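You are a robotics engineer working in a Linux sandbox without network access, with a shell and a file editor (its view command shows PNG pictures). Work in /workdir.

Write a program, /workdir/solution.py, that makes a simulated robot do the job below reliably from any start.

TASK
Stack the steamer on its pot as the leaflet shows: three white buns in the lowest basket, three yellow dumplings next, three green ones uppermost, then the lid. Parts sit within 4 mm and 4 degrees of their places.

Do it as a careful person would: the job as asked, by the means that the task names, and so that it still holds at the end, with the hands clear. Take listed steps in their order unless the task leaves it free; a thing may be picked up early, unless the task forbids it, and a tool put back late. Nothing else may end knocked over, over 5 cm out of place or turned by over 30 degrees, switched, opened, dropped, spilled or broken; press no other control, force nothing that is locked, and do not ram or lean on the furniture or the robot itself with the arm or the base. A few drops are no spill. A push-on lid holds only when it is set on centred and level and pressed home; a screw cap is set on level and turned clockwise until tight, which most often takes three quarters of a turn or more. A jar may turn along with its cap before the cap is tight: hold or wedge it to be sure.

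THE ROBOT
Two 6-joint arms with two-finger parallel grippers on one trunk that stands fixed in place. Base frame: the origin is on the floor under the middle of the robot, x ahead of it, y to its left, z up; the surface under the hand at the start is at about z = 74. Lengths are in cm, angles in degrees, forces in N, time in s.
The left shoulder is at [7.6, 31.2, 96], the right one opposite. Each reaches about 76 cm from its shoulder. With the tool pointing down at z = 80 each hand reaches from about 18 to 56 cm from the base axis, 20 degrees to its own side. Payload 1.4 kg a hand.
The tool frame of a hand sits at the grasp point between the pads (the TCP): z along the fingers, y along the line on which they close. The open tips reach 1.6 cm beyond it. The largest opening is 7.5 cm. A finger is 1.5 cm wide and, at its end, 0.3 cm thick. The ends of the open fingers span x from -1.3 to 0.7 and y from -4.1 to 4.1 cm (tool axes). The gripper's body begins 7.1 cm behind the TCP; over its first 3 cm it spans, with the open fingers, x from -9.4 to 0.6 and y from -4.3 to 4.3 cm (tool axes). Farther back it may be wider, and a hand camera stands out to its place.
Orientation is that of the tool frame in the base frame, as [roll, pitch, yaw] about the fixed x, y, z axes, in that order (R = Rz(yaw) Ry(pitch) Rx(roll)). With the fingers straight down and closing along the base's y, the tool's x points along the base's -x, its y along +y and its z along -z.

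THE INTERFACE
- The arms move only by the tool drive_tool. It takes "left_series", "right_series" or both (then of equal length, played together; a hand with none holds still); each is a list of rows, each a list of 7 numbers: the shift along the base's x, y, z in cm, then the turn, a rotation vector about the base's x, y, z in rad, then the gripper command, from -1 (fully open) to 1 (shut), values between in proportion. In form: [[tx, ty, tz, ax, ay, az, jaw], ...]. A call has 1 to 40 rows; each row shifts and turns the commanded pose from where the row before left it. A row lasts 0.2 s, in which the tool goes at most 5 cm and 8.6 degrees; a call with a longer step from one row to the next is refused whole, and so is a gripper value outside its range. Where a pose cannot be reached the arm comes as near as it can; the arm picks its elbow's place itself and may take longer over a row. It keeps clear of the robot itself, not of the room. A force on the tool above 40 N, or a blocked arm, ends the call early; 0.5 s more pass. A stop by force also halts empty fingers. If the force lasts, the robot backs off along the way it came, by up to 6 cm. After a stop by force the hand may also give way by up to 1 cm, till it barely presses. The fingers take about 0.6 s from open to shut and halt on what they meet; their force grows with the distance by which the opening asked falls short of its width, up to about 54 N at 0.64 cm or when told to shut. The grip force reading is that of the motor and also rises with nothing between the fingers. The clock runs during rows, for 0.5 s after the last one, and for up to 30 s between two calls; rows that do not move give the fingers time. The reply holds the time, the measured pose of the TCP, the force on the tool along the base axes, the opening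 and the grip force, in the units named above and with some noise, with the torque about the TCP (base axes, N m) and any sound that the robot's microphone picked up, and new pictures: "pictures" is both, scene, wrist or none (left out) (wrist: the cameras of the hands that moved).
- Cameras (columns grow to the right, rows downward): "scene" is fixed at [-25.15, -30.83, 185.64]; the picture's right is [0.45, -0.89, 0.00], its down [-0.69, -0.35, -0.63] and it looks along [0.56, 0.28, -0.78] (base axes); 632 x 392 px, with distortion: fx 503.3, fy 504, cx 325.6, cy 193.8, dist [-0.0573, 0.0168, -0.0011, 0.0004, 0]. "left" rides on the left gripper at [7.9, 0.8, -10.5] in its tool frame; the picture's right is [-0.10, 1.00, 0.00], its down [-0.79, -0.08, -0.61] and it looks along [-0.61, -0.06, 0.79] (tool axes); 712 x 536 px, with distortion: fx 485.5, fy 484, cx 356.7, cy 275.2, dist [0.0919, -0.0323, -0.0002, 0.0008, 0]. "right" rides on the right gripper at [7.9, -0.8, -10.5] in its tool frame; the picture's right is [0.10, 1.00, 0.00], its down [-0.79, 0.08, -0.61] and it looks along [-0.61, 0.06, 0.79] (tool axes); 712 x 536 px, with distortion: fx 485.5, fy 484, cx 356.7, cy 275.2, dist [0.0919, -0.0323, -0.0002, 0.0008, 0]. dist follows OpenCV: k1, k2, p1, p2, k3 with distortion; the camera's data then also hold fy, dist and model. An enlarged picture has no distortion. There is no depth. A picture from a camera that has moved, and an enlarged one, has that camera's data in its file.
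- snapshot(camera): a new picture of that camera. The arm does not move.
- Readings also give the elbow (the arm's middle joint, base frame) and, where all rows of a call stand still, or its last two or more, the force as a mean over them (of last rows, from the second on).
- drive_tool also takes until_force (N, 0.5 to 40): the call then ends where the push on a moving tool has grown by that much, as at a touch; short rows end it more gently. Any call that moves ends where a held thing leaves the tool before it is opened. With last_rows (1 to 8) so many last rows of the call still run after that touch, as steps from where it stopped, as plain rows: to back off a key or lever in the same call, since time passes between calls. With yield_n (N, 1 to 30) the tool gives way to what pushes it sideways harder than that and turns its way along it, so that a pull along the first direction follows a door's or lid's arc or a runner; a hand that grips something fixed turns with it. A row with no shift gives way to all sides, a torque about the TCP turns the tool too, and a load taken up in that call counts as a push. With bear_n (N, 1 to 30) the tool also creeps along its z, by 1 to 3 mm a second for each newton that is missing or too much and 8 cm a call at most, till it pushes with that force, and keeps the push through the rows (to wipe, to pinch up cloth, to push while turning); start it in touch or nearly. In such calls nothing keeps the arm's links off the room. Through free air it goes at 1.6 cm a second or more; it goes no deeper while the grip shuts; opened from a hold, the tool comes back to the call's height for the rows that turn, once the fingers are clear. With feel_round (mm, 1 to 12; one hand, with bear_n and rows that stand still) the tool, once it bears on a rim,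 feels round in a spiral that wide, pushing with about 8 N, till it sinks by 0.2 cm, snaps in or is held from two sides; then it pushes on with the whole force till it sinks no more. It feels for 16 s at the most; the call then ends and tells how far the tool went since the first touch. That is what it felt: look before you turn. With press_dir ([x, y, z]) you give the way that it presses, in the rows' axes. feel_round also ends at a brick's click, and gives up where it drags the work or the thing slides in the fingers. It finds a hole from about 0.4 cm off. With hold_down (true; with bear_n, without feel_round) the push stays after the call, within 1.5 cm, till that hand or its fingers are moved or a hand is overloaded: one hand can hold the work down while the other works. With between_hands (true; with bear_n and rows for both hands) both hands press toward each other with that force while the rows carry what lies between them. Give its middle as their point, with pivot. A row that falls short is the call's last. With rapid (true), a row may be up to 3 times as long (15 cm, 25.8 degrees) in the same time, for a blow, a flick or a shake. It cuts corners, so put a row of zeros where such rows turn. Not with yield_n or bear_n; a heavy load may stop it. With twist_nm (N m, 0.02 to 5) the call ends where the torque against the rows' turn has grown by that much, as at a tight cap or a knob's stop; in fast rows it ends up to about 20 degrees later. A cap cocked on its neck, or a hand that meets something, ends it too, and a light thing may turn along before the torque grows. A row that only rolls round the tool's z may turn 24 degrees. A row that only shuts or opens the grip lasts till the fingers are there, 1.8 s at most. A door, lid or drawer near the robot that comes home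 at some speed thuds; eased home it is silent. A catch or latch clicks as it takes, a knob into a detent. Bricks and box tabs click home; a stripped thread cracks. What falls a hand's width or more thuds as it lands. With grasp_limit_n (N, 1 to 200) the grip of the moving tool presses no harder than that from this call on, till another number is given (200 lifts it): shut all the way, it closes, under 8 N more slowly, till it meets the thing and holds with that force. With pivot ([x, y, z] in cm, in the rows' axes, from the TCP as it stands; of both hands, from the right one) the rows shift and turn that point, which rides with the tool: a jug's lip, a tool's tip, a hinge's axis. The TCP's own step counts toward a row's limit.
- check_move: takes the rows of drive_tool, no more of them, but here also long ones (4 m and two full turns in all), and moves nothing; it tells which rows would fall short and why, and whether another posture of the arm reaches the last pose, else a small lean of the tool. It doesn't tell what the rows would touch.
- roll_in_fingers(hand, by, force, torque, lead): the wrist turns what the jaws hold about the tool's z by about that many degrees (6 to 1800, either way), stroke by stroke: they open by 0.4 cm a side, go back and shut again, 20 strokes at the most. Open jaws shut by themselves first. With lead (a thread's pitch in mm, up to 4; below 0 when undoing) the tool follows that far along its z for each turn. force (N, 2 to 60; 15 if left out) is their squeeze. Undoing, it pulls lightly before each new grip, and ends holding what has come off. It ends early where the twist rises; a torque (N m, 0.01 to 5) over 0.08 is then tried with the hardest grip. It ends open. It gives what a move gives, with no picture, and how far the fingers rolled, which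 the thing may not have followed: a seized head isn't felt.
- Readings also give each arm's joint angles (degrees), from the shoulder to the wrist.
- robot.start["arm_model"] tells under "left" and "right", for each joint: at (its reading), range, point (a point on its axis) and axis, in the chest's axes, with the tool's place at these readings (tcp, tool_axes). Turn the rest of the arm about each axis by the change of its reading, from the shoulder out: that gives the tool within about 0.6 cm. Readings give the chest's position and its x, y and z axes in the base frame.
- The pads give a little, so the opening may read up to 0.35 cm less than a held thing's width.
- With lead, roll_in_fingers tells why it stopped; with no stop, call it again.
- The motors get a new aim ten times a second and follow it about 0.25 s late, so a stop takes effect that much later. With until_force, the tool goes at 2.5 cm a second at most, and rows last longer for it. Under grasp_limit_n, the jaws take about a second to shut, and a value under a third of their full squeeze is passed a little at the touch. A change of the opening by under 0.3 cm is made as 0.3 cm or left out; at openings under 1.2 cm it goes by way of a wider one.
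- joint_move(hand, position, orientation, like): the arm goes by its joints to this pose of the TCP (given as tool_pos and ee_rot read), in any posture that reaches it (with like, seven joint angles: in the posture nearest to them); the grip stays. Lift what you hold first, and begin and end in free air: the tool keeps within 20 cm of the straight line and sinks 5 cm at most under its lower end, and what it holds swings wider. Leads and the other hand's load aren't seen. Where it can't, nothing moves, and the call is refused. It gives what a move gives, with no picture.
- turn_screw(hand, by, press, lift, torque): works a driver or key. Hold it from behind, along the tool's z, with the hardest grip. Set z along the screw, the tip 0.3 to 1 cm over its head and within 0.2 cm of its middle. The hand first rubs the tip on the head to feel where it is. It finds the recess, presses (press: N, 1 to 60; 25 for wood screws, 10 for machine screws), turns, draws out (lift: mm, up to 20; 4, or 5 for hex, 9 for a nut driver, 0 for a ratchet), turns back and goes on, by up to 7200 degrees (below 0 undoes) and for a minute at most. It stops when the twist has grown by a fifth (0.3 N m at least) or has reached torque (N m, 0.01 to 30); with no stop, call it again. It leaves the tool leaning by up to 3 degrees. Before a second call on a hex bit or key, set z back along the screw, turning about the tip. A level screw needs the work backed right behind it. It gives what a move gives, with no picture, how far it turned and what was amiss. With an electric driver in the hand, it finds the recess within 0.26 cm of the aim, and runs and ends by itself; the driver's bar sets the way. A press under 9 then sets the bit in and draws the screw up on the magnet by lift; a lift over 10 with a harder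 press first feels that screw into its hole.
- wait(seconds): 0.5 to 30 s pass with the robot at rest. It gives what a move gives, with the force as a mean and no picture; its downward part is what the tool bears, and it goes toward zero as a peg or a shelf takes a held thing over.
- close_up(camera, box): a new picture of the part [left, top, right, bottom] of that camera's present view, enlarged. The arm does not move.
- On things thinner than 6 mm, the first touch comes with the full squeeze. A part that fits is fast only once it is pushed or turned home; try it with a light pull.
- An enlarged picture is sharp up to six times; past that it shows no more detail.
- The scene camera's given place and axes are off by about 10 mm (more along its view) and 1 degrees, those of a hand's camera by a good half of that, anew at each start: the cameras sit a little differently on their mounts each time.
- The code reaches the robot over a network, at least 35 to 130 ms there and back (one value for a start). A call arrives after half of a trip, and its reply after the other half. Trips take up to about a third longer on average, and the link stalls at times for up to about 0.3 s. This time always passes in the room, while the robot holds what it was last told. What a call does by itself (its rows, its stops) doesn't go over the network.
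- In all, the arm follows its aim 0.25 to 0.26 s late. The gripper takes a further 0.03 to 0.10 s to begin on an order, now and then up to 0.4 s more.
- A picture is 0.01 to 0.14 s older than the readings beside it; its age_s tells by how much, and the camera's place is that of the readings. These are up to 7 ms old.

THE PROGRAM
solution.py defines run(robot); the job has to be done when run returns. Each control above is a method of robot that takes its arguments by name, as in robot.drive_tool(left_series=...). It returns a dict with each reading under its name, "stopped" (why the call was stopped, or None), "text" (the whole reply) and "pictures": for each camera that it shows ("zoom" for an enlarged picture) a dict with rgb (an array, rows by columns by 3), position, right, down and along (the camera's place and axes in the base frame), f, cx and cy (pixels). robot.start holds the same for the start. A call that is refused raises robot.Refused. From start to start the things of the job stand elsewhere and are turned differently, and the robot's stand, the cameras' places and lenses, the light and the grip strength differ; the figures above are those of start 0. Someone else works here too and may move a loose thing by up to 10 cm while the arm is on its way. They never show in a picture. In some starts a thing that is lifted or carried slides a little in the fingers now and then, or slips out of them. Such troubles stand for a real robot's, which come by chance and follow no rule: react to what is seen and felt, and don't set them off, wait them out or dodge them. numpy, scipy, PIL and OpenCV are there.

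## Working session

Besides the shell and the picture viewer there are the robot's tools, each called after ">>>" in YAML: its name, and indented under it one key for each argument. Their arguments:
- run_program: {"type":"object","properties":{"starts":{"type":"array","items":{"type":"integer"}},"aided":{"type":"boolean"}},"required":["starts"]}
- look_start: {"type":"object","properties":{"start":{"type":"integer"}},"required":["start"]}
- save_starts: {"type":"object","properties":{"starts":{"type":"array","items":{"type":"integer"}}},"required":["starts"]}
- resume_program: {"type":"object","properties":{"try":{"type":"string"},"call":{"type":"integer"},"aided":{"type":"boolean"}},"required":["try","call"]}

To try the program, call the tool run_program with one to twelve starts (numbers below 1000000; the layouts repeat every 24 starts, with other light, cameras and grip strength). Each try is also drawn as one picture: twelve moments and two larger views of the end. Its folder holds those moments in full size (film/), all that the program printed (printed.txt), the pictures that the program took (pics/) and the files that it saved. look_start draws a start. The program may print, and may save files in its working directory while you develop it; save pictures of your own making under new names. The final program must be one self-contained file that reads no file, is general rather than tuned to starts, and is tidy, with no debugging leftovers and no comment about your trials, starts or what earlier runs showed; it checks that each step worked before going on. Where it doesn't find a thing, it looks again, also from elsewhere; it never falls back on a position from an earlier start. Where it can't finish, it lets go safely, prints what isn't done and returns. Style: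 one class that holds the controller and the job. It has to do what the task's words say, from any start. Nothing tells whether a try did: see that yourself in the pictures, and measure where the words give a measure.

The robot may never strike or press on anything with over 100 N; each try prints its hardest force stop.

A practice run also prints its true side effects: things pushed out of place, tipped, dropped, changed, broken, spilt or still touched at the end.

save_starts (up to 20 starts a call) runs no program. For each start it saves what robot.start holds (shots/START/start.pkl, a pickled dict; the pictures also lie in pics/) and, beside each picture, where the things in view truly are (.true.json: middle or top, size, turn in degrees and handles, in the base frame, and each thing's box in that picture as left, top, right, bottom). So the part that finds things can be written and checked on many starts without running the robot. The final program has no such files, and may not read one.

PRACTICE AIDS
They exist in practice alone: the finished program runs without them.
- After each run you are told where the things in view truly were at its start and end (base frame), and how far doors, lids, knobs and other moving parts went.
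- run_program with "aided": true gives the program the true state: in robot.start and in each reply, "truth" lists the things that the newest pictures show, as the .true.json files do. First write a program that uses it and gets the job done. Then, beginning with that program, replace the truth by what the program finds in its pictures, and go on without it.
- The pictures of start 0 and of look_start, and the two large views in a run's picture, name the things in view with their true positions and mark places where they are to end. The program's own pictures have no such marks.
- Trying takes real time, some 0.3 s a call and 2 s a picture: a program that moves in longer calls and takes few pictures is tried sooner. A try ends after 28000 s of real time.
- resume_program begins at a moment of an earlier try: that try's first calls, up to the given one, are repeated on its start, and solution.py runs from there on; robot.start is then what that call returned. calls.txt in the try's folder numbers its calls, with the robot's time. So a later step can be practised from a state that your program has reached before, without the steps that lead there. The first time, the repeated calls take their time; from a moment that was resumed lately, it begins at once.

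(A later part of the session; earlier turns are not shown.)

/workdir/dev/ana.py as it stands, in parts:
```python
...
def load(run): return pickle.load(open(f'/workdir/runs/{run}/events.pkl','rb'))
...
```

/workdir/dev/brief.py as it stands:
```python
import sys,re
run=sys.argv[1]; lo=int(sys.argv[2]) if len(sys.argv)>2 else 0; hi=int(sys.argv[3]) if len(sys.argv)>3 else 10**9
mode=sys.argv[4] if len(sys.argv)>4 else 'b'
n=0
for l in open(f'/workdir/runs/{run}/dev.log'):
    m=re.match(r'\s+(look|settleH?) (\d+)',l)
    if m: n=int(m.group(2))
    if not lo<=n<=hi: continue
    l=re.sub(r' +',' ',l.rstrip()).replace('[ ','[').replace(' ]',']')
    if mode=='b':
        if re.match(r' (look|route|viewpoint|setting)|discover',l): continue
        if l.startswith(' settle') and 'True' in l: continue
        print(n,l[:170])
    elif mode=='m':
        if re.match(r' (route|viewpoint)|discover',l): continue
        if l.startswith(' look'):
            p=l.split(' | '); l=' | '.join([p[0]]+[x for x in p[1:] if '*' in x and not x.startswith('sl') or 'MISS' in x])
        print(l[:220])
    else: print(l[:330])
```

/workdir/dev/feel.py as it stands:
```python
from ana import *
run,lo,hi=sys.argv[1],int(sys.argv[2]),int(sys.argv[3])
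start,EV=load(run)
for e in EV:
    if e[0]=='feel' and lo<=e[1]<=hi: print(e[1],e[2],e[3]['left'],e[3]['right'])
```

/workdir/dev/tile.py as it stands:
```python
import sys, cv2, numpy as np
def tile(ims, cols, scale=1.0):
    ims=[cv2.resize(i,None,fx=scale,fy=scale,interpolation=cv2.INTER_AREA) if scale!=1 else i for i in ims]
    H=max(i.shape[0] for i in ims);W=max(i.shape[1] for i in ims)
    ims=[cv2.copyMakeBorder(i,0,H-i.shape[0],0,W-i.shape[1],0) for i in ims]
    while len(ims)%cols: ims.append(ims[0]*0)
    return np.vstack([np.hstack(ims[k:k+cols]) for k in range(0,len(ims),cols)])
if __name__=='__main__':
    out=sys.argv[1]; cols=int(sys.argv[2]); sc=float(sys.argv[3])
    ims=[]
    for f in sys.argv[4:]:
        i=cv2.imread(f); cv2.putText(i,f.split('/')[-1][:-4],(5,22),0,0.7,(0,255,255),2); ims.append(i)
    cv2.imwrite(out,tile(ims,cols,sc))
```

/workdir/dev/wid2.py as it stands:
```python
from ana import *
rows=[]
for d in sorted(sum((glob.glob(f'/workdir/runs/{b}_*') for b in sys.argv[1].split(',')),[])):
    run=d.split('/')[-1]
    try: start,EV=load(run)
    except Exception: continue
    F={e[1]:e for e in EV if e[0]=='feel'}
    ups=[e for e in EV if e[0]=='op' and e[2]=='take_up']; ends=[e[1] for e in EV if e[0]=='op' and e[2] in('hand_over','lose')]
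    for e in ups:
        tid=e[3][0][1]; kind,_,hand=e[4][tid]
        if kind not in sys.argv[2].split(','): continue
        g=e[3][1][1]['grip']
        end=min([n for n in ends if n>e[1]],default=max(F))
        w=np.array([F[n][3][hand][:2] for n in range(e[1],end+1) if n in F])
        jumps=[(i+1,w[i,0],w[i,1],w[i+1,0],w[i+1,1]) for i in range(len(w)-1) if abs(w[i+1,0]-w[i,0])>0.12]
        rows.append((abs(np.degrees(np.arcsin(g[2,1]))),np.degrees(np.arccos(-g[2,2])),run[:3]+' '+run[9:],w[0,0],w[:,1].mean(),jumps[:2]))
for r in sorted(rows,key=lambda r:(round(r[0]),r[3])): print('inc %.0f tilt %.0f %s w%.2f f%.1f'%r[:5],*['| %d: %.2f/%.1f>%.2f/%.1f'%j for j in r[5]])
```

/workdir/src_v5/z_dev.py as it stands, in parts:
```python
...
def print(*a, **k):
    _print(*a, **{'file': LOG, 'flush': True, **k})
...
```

```bash
cd /workdir/dev; python ana.py 033; python wid2.py 033 shumai | grep -E '\||inc [1-9]'; for r in 25 27 36 39; do echo "== $r"; python brief.py 033_start$r | grep -v -E "plan |closed|release|gap|reviewed|seated|settle" | uniq -c -f1 | head -14; done
```

```text
25   B0.00 b(+0.02,+0.08)  b(-0.14,-0.03)  b(-0.07,+0.04)  B0.00 s(-0.08,+0.08)  s(-0.04,+0.07)  - B0.36 - - -
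27   B0.10 b(-0.28,+0.08)  b(-0.04,+0.07)  b(-0.17,+0.04)  B0.14 s(+0.12,+0.08)  s(+0.16,+0.07)  - B0.10 - - -
28   B0.00 b(-0.08,+0.08)  b(+0.16,-0.03)  b(-0.07,-0.06)  B0.14 s(-0.08,-0.12)  s(-0.04,-0.03)  s(-0.17,-0.16)  B0.14 g(-0.08,-0.12)  g(-0.04,+0.07)  g(+0.03,-0.16) 
31   B0.10 b(+0.22,-0.02)  b(+0.06,+0.17)  b(-0.17,+0.04)  B0.00 s(+0.12,+0.08)  s(-0.14,+0.17)  s(+0.03,-0.06)  B0.10 g(+0.02,+0.18)  g(-0.14,+0.17)  g(+0.03,-0.06) 
32   B0.10 b(+0.02,+0.08)  b(-0.04,-0.03)  b(-0.07,-0.06)  B0.10 s(+0.02,-0.02)  s(-0.04,-0.03)  s(-0.17,+0.04)  B0.32 g(-0.18,+0.08)  g(-0.34,+0.07)! g(-0.17,-0.06) 
34   B0.14 b(-0.08,-0.12)  b(-0.14,+0.07)  b(-0.07,+0.04)  B0.00 s(+0.02,-0.02)  s(-0.04,-0.23)  s(+0.03,-0.06)  B0.00 g(+0.02,-0.02)  g(+0.06,-0.03)  g(-0.07,-0.06) 
36   B0.00 b(-0.28,-0.02)  b(+0.36,+0.07)! b(-0.17,-0.06)  B0.10 - - - B0.22 - - -
39   B0.10 b(+0.12,-0.22) T146 b(+0.16,-0.03)  b(-0.07,-0.06)  B0.14 s(+0.12,-0.12)  s(+0.06,-0.03)  s(+0.13,+0.04)  B0.00 g(+0.22,+0.08)  g(+0.06,+0.17)  -
40   B0.14 b(-0.08,+0.08)  b(-0.14,+0.17)  b(-0.17,+0.04)  B0.00 s(+0.12,+0.08)  s(+0.16,-0.03)  s(+0.03,+0.04)  B0.10 g(+0.02,-0.02)  g(+0.16,-0.03)  g(+0.03,+0.04) 
41   B0.10 b(-0.18,-0.12)  b(-0.14,-0.03)  b(-0.07,+0.04)  B0.00 s(-0.08,-0.02)  s(-0.14,-0.03)  s(+0.03,+0.14)  B0.22 g(-0.08,-0.12)  g(-0.04,+0.17)  g(-0.17,+0.04) 
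42   B0.14 b(+0.02,-0.02)  b(-0.14,+0.17)  b(-0.07,+0.04)  B0.10 s(+0.12,-0.02)  s(-0.14,+0.07)  s(-0.07,+0.04)  B0.14 g(+0.12,+0.08)  g(-0.04,+0.07)  g(-0.07,-0.06) 
43   B0.00 b(+0.02,+0.08)  b(+0.06,+0.07)  b(+0.03,-0.06)  B0.10 s(+0.02,-0.02)  s(-0.04,-0.03)  s(+0.03,+0.04)  B0.10 g(-0.18,-0.02)  g(+0.06,-0.03)  g(+0.03,+0.04) 
inc 4 tilt 33 033 31 w3.14 f3.9
inc 4 tilt 33 033 41 w3.21 f3.3
inc 4 tilt 33 033 31 w3.22 f0.4 | 2: 3.22/2.4>3.10/0.1
inc 5 tilt 36 033 40 w2.97 f4.8
inc 5 tilt 36 033 39 w3.10 f3.6
inc 5 tilt 36 033 42 w3.10 f3.9
inc 5 tilt 36 033 34 w3.15 f2.8
inc 5 tilt 36 033 43 w3.16 f3.1
inc 5 tilt 36 033 28 w3.19 f3.6
inc 5 tilt 36 033 43 w3.21 f2.9
inc 7 tilt 60 033 39 w3.17 f3.8
inc 9 tilt 36 033 27 w2.81 f1.2
inc 9 tilt 36 033 27 w2.88 f2.8
inc 9 tilt 36 033 27 w2.95 f0.4 | 2: 2.95/2.1>2.81/0.1
inc 9 tilt 33 033 31 w3.14 f4.7
inc 9 tilt 36 033 25 w3.18 f1.2
inc 9 tilt 36 033 27 w3.28 f1.0 | 2: 3.28/2.9>3.14/0.1
inc 9 tilt 36 033 32 w3.36 f2.8
== 25
      1 0 handles 43.9
      1 309 EVENT 310 stopped in row 7 (left hand): the held thing left the tool; the commanded pose is now the measured one []
      1 309 SHORT 310 stopped in row 7 (left hand): the held thing left the tool; the commanded pose is now the measured one []
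      1 309 the left hand was stopped
      1 322 a shumai is no longer where it was
     12 371 a shumai is not to be found
      1 777 Stopped: the step with the shumai did not succeed
      1 777 Not in place: shumai, shumai, shumai, basket, green, green, green, lid
      1 777 END 781 1487.0
== 27
      1 0 handles 44.2
      1 340 EVENT 341 stopped in row 6 (left hand): the held thing left the tool; the commanded pose is now the measured one []
      1 340 SHORT 341 stopped in row 6 (left hand): the held thing left the tool; the commanded pose is now the measured one []
      1 340 the left hand was stopped
      1 368 EVENT 369 stopped in row 6 (left hand): the held thing left the tool; the commanded pose is now the measured one []
      1 368 SHORT 369 stopped in row 6 (left hand): the held thing left the tool; the commanded pose is now the measured one []
      1 368 the left hand was stopped
      1 395 EVENT 396 stopped in row 6 (left hand): the held thing left the tool; the commanded pose is now the measured one []
      1 395 SHORT 396 stopped in row 6 (left hand): the held thing left the tool; the commanded pose is now the measured one []
      1 395 the left hand was stopped
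      1 395 EVENT 402 stopped in row 6 (left hand): the held thing left the tool; the commanded pose is now the measured one []
      1 395 SHORT 402 stopped in row 6 (left hand): the held thing left the tool; the commanded pose is now the measured one []
      1 395 the left hand was stopped
      1 431 EVENT 432 stopped in row 6 (left hand): the held thing left the tool; the commanded pose is now the measured one ['heard: thud, thud']
== 36
      1 0 handles 44.1
      1 369 EVENT 372 stopped in row 11 (left hand): the held thing left the tool; the commanded pose is now the measured one ['heard: thud']
      1 369 SHORT 372 stopped in row 11 (left hand): the held thing left the tool; the commanded pose is now the measured one []
      1 369 the left hand was stopped
      1 384 a shumai is no longer where it was
     12 433 a shumai is not to be found
      1 842 Stopped: the step with the shumai did not succeed
      1 842 Not in place: shumai, shumai, shumai, basket, green, green, green, lid
      1 842 END 846 1501.1
== 39
      1 0 handles 45.1
      1 107 EVENT 110 stopped in row 12 (left hand): the held thing left the tool; the commanded pose is now the measured one ['heard: thud']
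      1 107 SHORT 110 stopped in row 12 (left hand): the held thing left the tool; the commanded pose is now the measured one []
      1 107 the bun slipped out of the left hand
      1 532 EVENT 535 stopped in row 8 (left hand): the held thing left the tool; the commanded pose is now the measured one []
      1 532 SHORT 535 stopped in row 8 (left hand): the held thing left the tool; the commanded pose is now the measured one []
      1 532 the green slipped out of the left hand
     13 544 no hold was found for a green
      1 544 Stopped: the step with the green did not succeed
      1 544 Not in place: green, green, green, lid
      1 544 END 548 1095.0
```

```bash
cd /workdir/dev; python brief.py 033_start27 322 445 m | grep -v -E "^ settle" | cut -c1-170 | head -50; ls ../runs/033_start27/ | head -5; ls ../runs/033_start27/v3[3-7]*
```

```text
 look 329 l t698 4
 look 332 l t702 3
closed shumai 3.28 [0.25 -0.12 -0.12 -0.28 0.61 0.62]
 look 340 l t717 3 | sh* 0.89/4 e[0.05 0.33 0.07] tl1/1
EVENT 341 stopped in row 6 (left hand): the held thing left the tool; the commanded pose is now the measured one []
SHORT 341 stopped in row 6 (left hand): the held thing left the tool; the commanded pose is now the measured one []
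the left hand was stopped
 release 352 [2. 2.03 2.06] 4.96
plan shumai [38.3 6.4 75.2] left 0.66 6.0 tilt 36.0 incline -9.0 lean 0.0 heads -140.0 -22.0
 look 358 l t750 4
 look 362 l t756 3
closed shumai 2.95 [0.03 -0.03 -0.09 -1.22 1.83 0.34]
 look 368 l t768 3 | sh* 0.90/9 e[-0.23 -0.07 -0.18] tl1/3
EVENT 369 stopped in row 6 (left hand): the held thing left the tool; the commanded pose is now the measured one []
SHORT 369 stopped in row 6 (left hand): the held thing left the tool; the commanded pose is now the measured one []
the left hand was stopped
 release 380 [2.15 2.18 2.21] 5.0
plan shumai [37.6 6.7 75.2] left 0.66 6.0 tilt 36.0 incline -9.0 lean 0.0 heads -140.0 -22.0
 look 386 l t800 3
 look 390 l t806 3
closed shumai 2.88 [-0.09 -0. 0.14 0.74 0.96 0.]
 look 395 l t816 3 | sh* 0.77/2 e[-0.23 -0.06 -0.06] tl1/2
EVENT 396 stopped in row 6 (left hand): the held thing left the tool; the commanded pose is now the measured one []
SHORT 396 stopped in row 6 (left hand): the held thing left the tool; the commanded pose is now the measured one []
the left hand was stopped
EVENT 402 stopped in row 6 (left hand): the held thing left the tool; the commanded pose is now the measured one []
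SHORT 402 stopped in row 6 (left hand): the held thing left the tool; the commanded pose is now the measured one []
the left hand was stopped
 release 414 [1.11 1.14 1.17] 4.91
plan shumai [37.5 6.9 75.2] left 0.67 6.0 tilt 36.0 incline -9.0 lean 0.0 heads -140.0 -22.0
 look 420 l t859 4
 look 424 l t864 3
closed shumai 2.81 [0.16 -0.12 -0.12 0.33 0.68 0.2]
 look 431 l t878 3 | sh* 0.76/10 e[-0.19 -0.03 -0.04] tl1/3
EVENT 432 stopped in row 6 (left hand): the held thing left the tool; the commanded pose is now the measured one ['heard: thud, thud']
SHORT 432 stopped in row 6 (left hand): the held thing left the tool; the commanded pose is now the measured one []
the left hand was stopped
 release 438 [1.44 1.47 1.49] 4.91
plan shumai [38. 6.7 75.2] left 0.67 6.0 tilt 36.0 incline -9.0 lean 0.0 heads -141.0 -22.0
 look 444 l t901 3 | sh 0.37/28 MISS | sh 0.34/18 MISS
a shumai is no longer where it was
calls.txt
dev.log
events.pkl
film
film.png
../runs/033_start27/v332.jpg
../runs/033_start27/v340.jpg
../runs/033_start27/v358.jpg
../runs/033_start27/v362.jpg
../runs/033_start27/v368.jpg
```

```bash
cd /workdir/dev; python feel.py 033_start27 333 343 | cut -c1-70; python feel.py 033_start27 363 371| cut -c1-70; python tile.py t.png 2 0.8 ../runs/033_start27/v340.jpg ../runs/033_start27/v368.jpg ../runs/033_start32/v3[2-4]?.jpg 2>&1 | tail -1; ls ../runs/033_start32/v3[2-4]*; python - <<'E'
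from ana import *
start,EV=load('033_start27')
for e in EV:
    if e[0]=='truth' and 333<=e[1]<=345: print(e[1],e[2],[t[1:] for t in e[3] if t[0]=='shumai' and t[1]<45])
E
```

```text
333 703.8 (6.01, 0.1, -2.7, 2.1, -1.0) (7.5, 0.0, 1.6, 0.8, -0.9)
334 705.1 (6.01, 0.1, -2.9, 1.1, -1.5) (7.5, 0.0, 0.8, 0.8, -0.9)
335 706.7 (6.01, 0.0, -2.3, 1.4, 2.5) (7.5, 0.0, -0.6, 0.1, -0.7)
336 708.2 (6.01, 0.0, -0.9, 0.7, -0.2) (7.5, 0.0, 1.2, 1.4, -0.8)
337 714.2 (3.28, 3.0, -3.6, 1.3, 0.5) (7.5, 0.0, 0.2, 0.8, -1.4)
338 715.5 (3.28, 2.8, -3.3, 1.8, 0.1) (7.5, 0.1, 0.2, 0.6, -1.6)
339 716.6 (3.28, 2.9, -3.2, 1.9, -0.1) (7.5, 0.0, -0.5, 0.6, -0.8)
341 719.4 (3.14, 0.1, 0.7, 0.9, 0.6) (7.5, 0.1, 0.0, -0.3, 0.8)
342 720.2 (3.14, 0.1, -0.4, -0.2, -0.7) (7.5, 0.1, 0.3, 0.3, 0.1)
363 757.7 (5.96, 0.1, 2.7, -1.0, -1.3) (7.5, 0.1, 0.0, 0.4, -0.6)
364 759.4 (5.96, 0.0, 4.0, -0.4, -2.2) (7.5, 0.1, 0.9, 0.5, 0.4)
365 765.4 (2.95, 2.2, -2.4, 1.4, -0.4) (7.5, 0.1, 0.0, 0.2, -0.2)
366 766.7 (2.95, 2.2, -0.8, 0.9, -0.1) (7.5, 0.2, 0.1, -0.4, -1.0)
367 767.8 (2.95, 2.1, -0.6, 1.1, -1.0) (7.5, 0.1, 0.1, 0.1, -0.3)
369 770.5 (2.81, 0.1, 0.2, -0.7, 0.3) (7.5, 0.1, 0.2, -0.8, 0.0)
370 771.4 (2.81, 0.0, 0.1, 0.2, -1.0) (7.5, 0.0, 0.9, -0.6, -0.2)
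../runs/033_start32/v330.jpg
../runs/033_start32/v334.jpg
../runs/033_start32/v341.jpg
../runs/033_start32/v347.jpg
../runs/033_start32/v349.jpg
333 drive_tool [(37.2, 6.8, 76.8, -175.0, 0)]
334 drive_tool [(37.2, 6.8, 76.8, -175.0, 0)]
335 drive_tool [(37.2, 6.8, 76.8, -175.0, 0)]
336 drive_tool [(37.2, 6.8, 76.8, -175.0, 0)]
337 drive_tool [(37.0, 6.9, 76.8, -175.0, 1)]
338 drive_tool [(37.0, 6.9, 76.8, -175.0, 1)]
339 wait [(37.0, 6.9, 76.8, -175.0, 1)]
340 snapshot [(37.0, 6.9, 76.8, -175.0, 1)]
341 drive_tool [(37.2, 6.7, 76.8, -178.0, 0)]
342 joint_move [(37.2, 6.7, 76.8, -178.0, 0)]
343 check_move [(37.2, 6.7, 76.8, -178.0, 0)]
344 drive_tool [(37.2, 6.7, 76.8, -178.0, 0)]
345 drive_tool [(37.5, 6.5, 77.0, -177.0, 12)]
```

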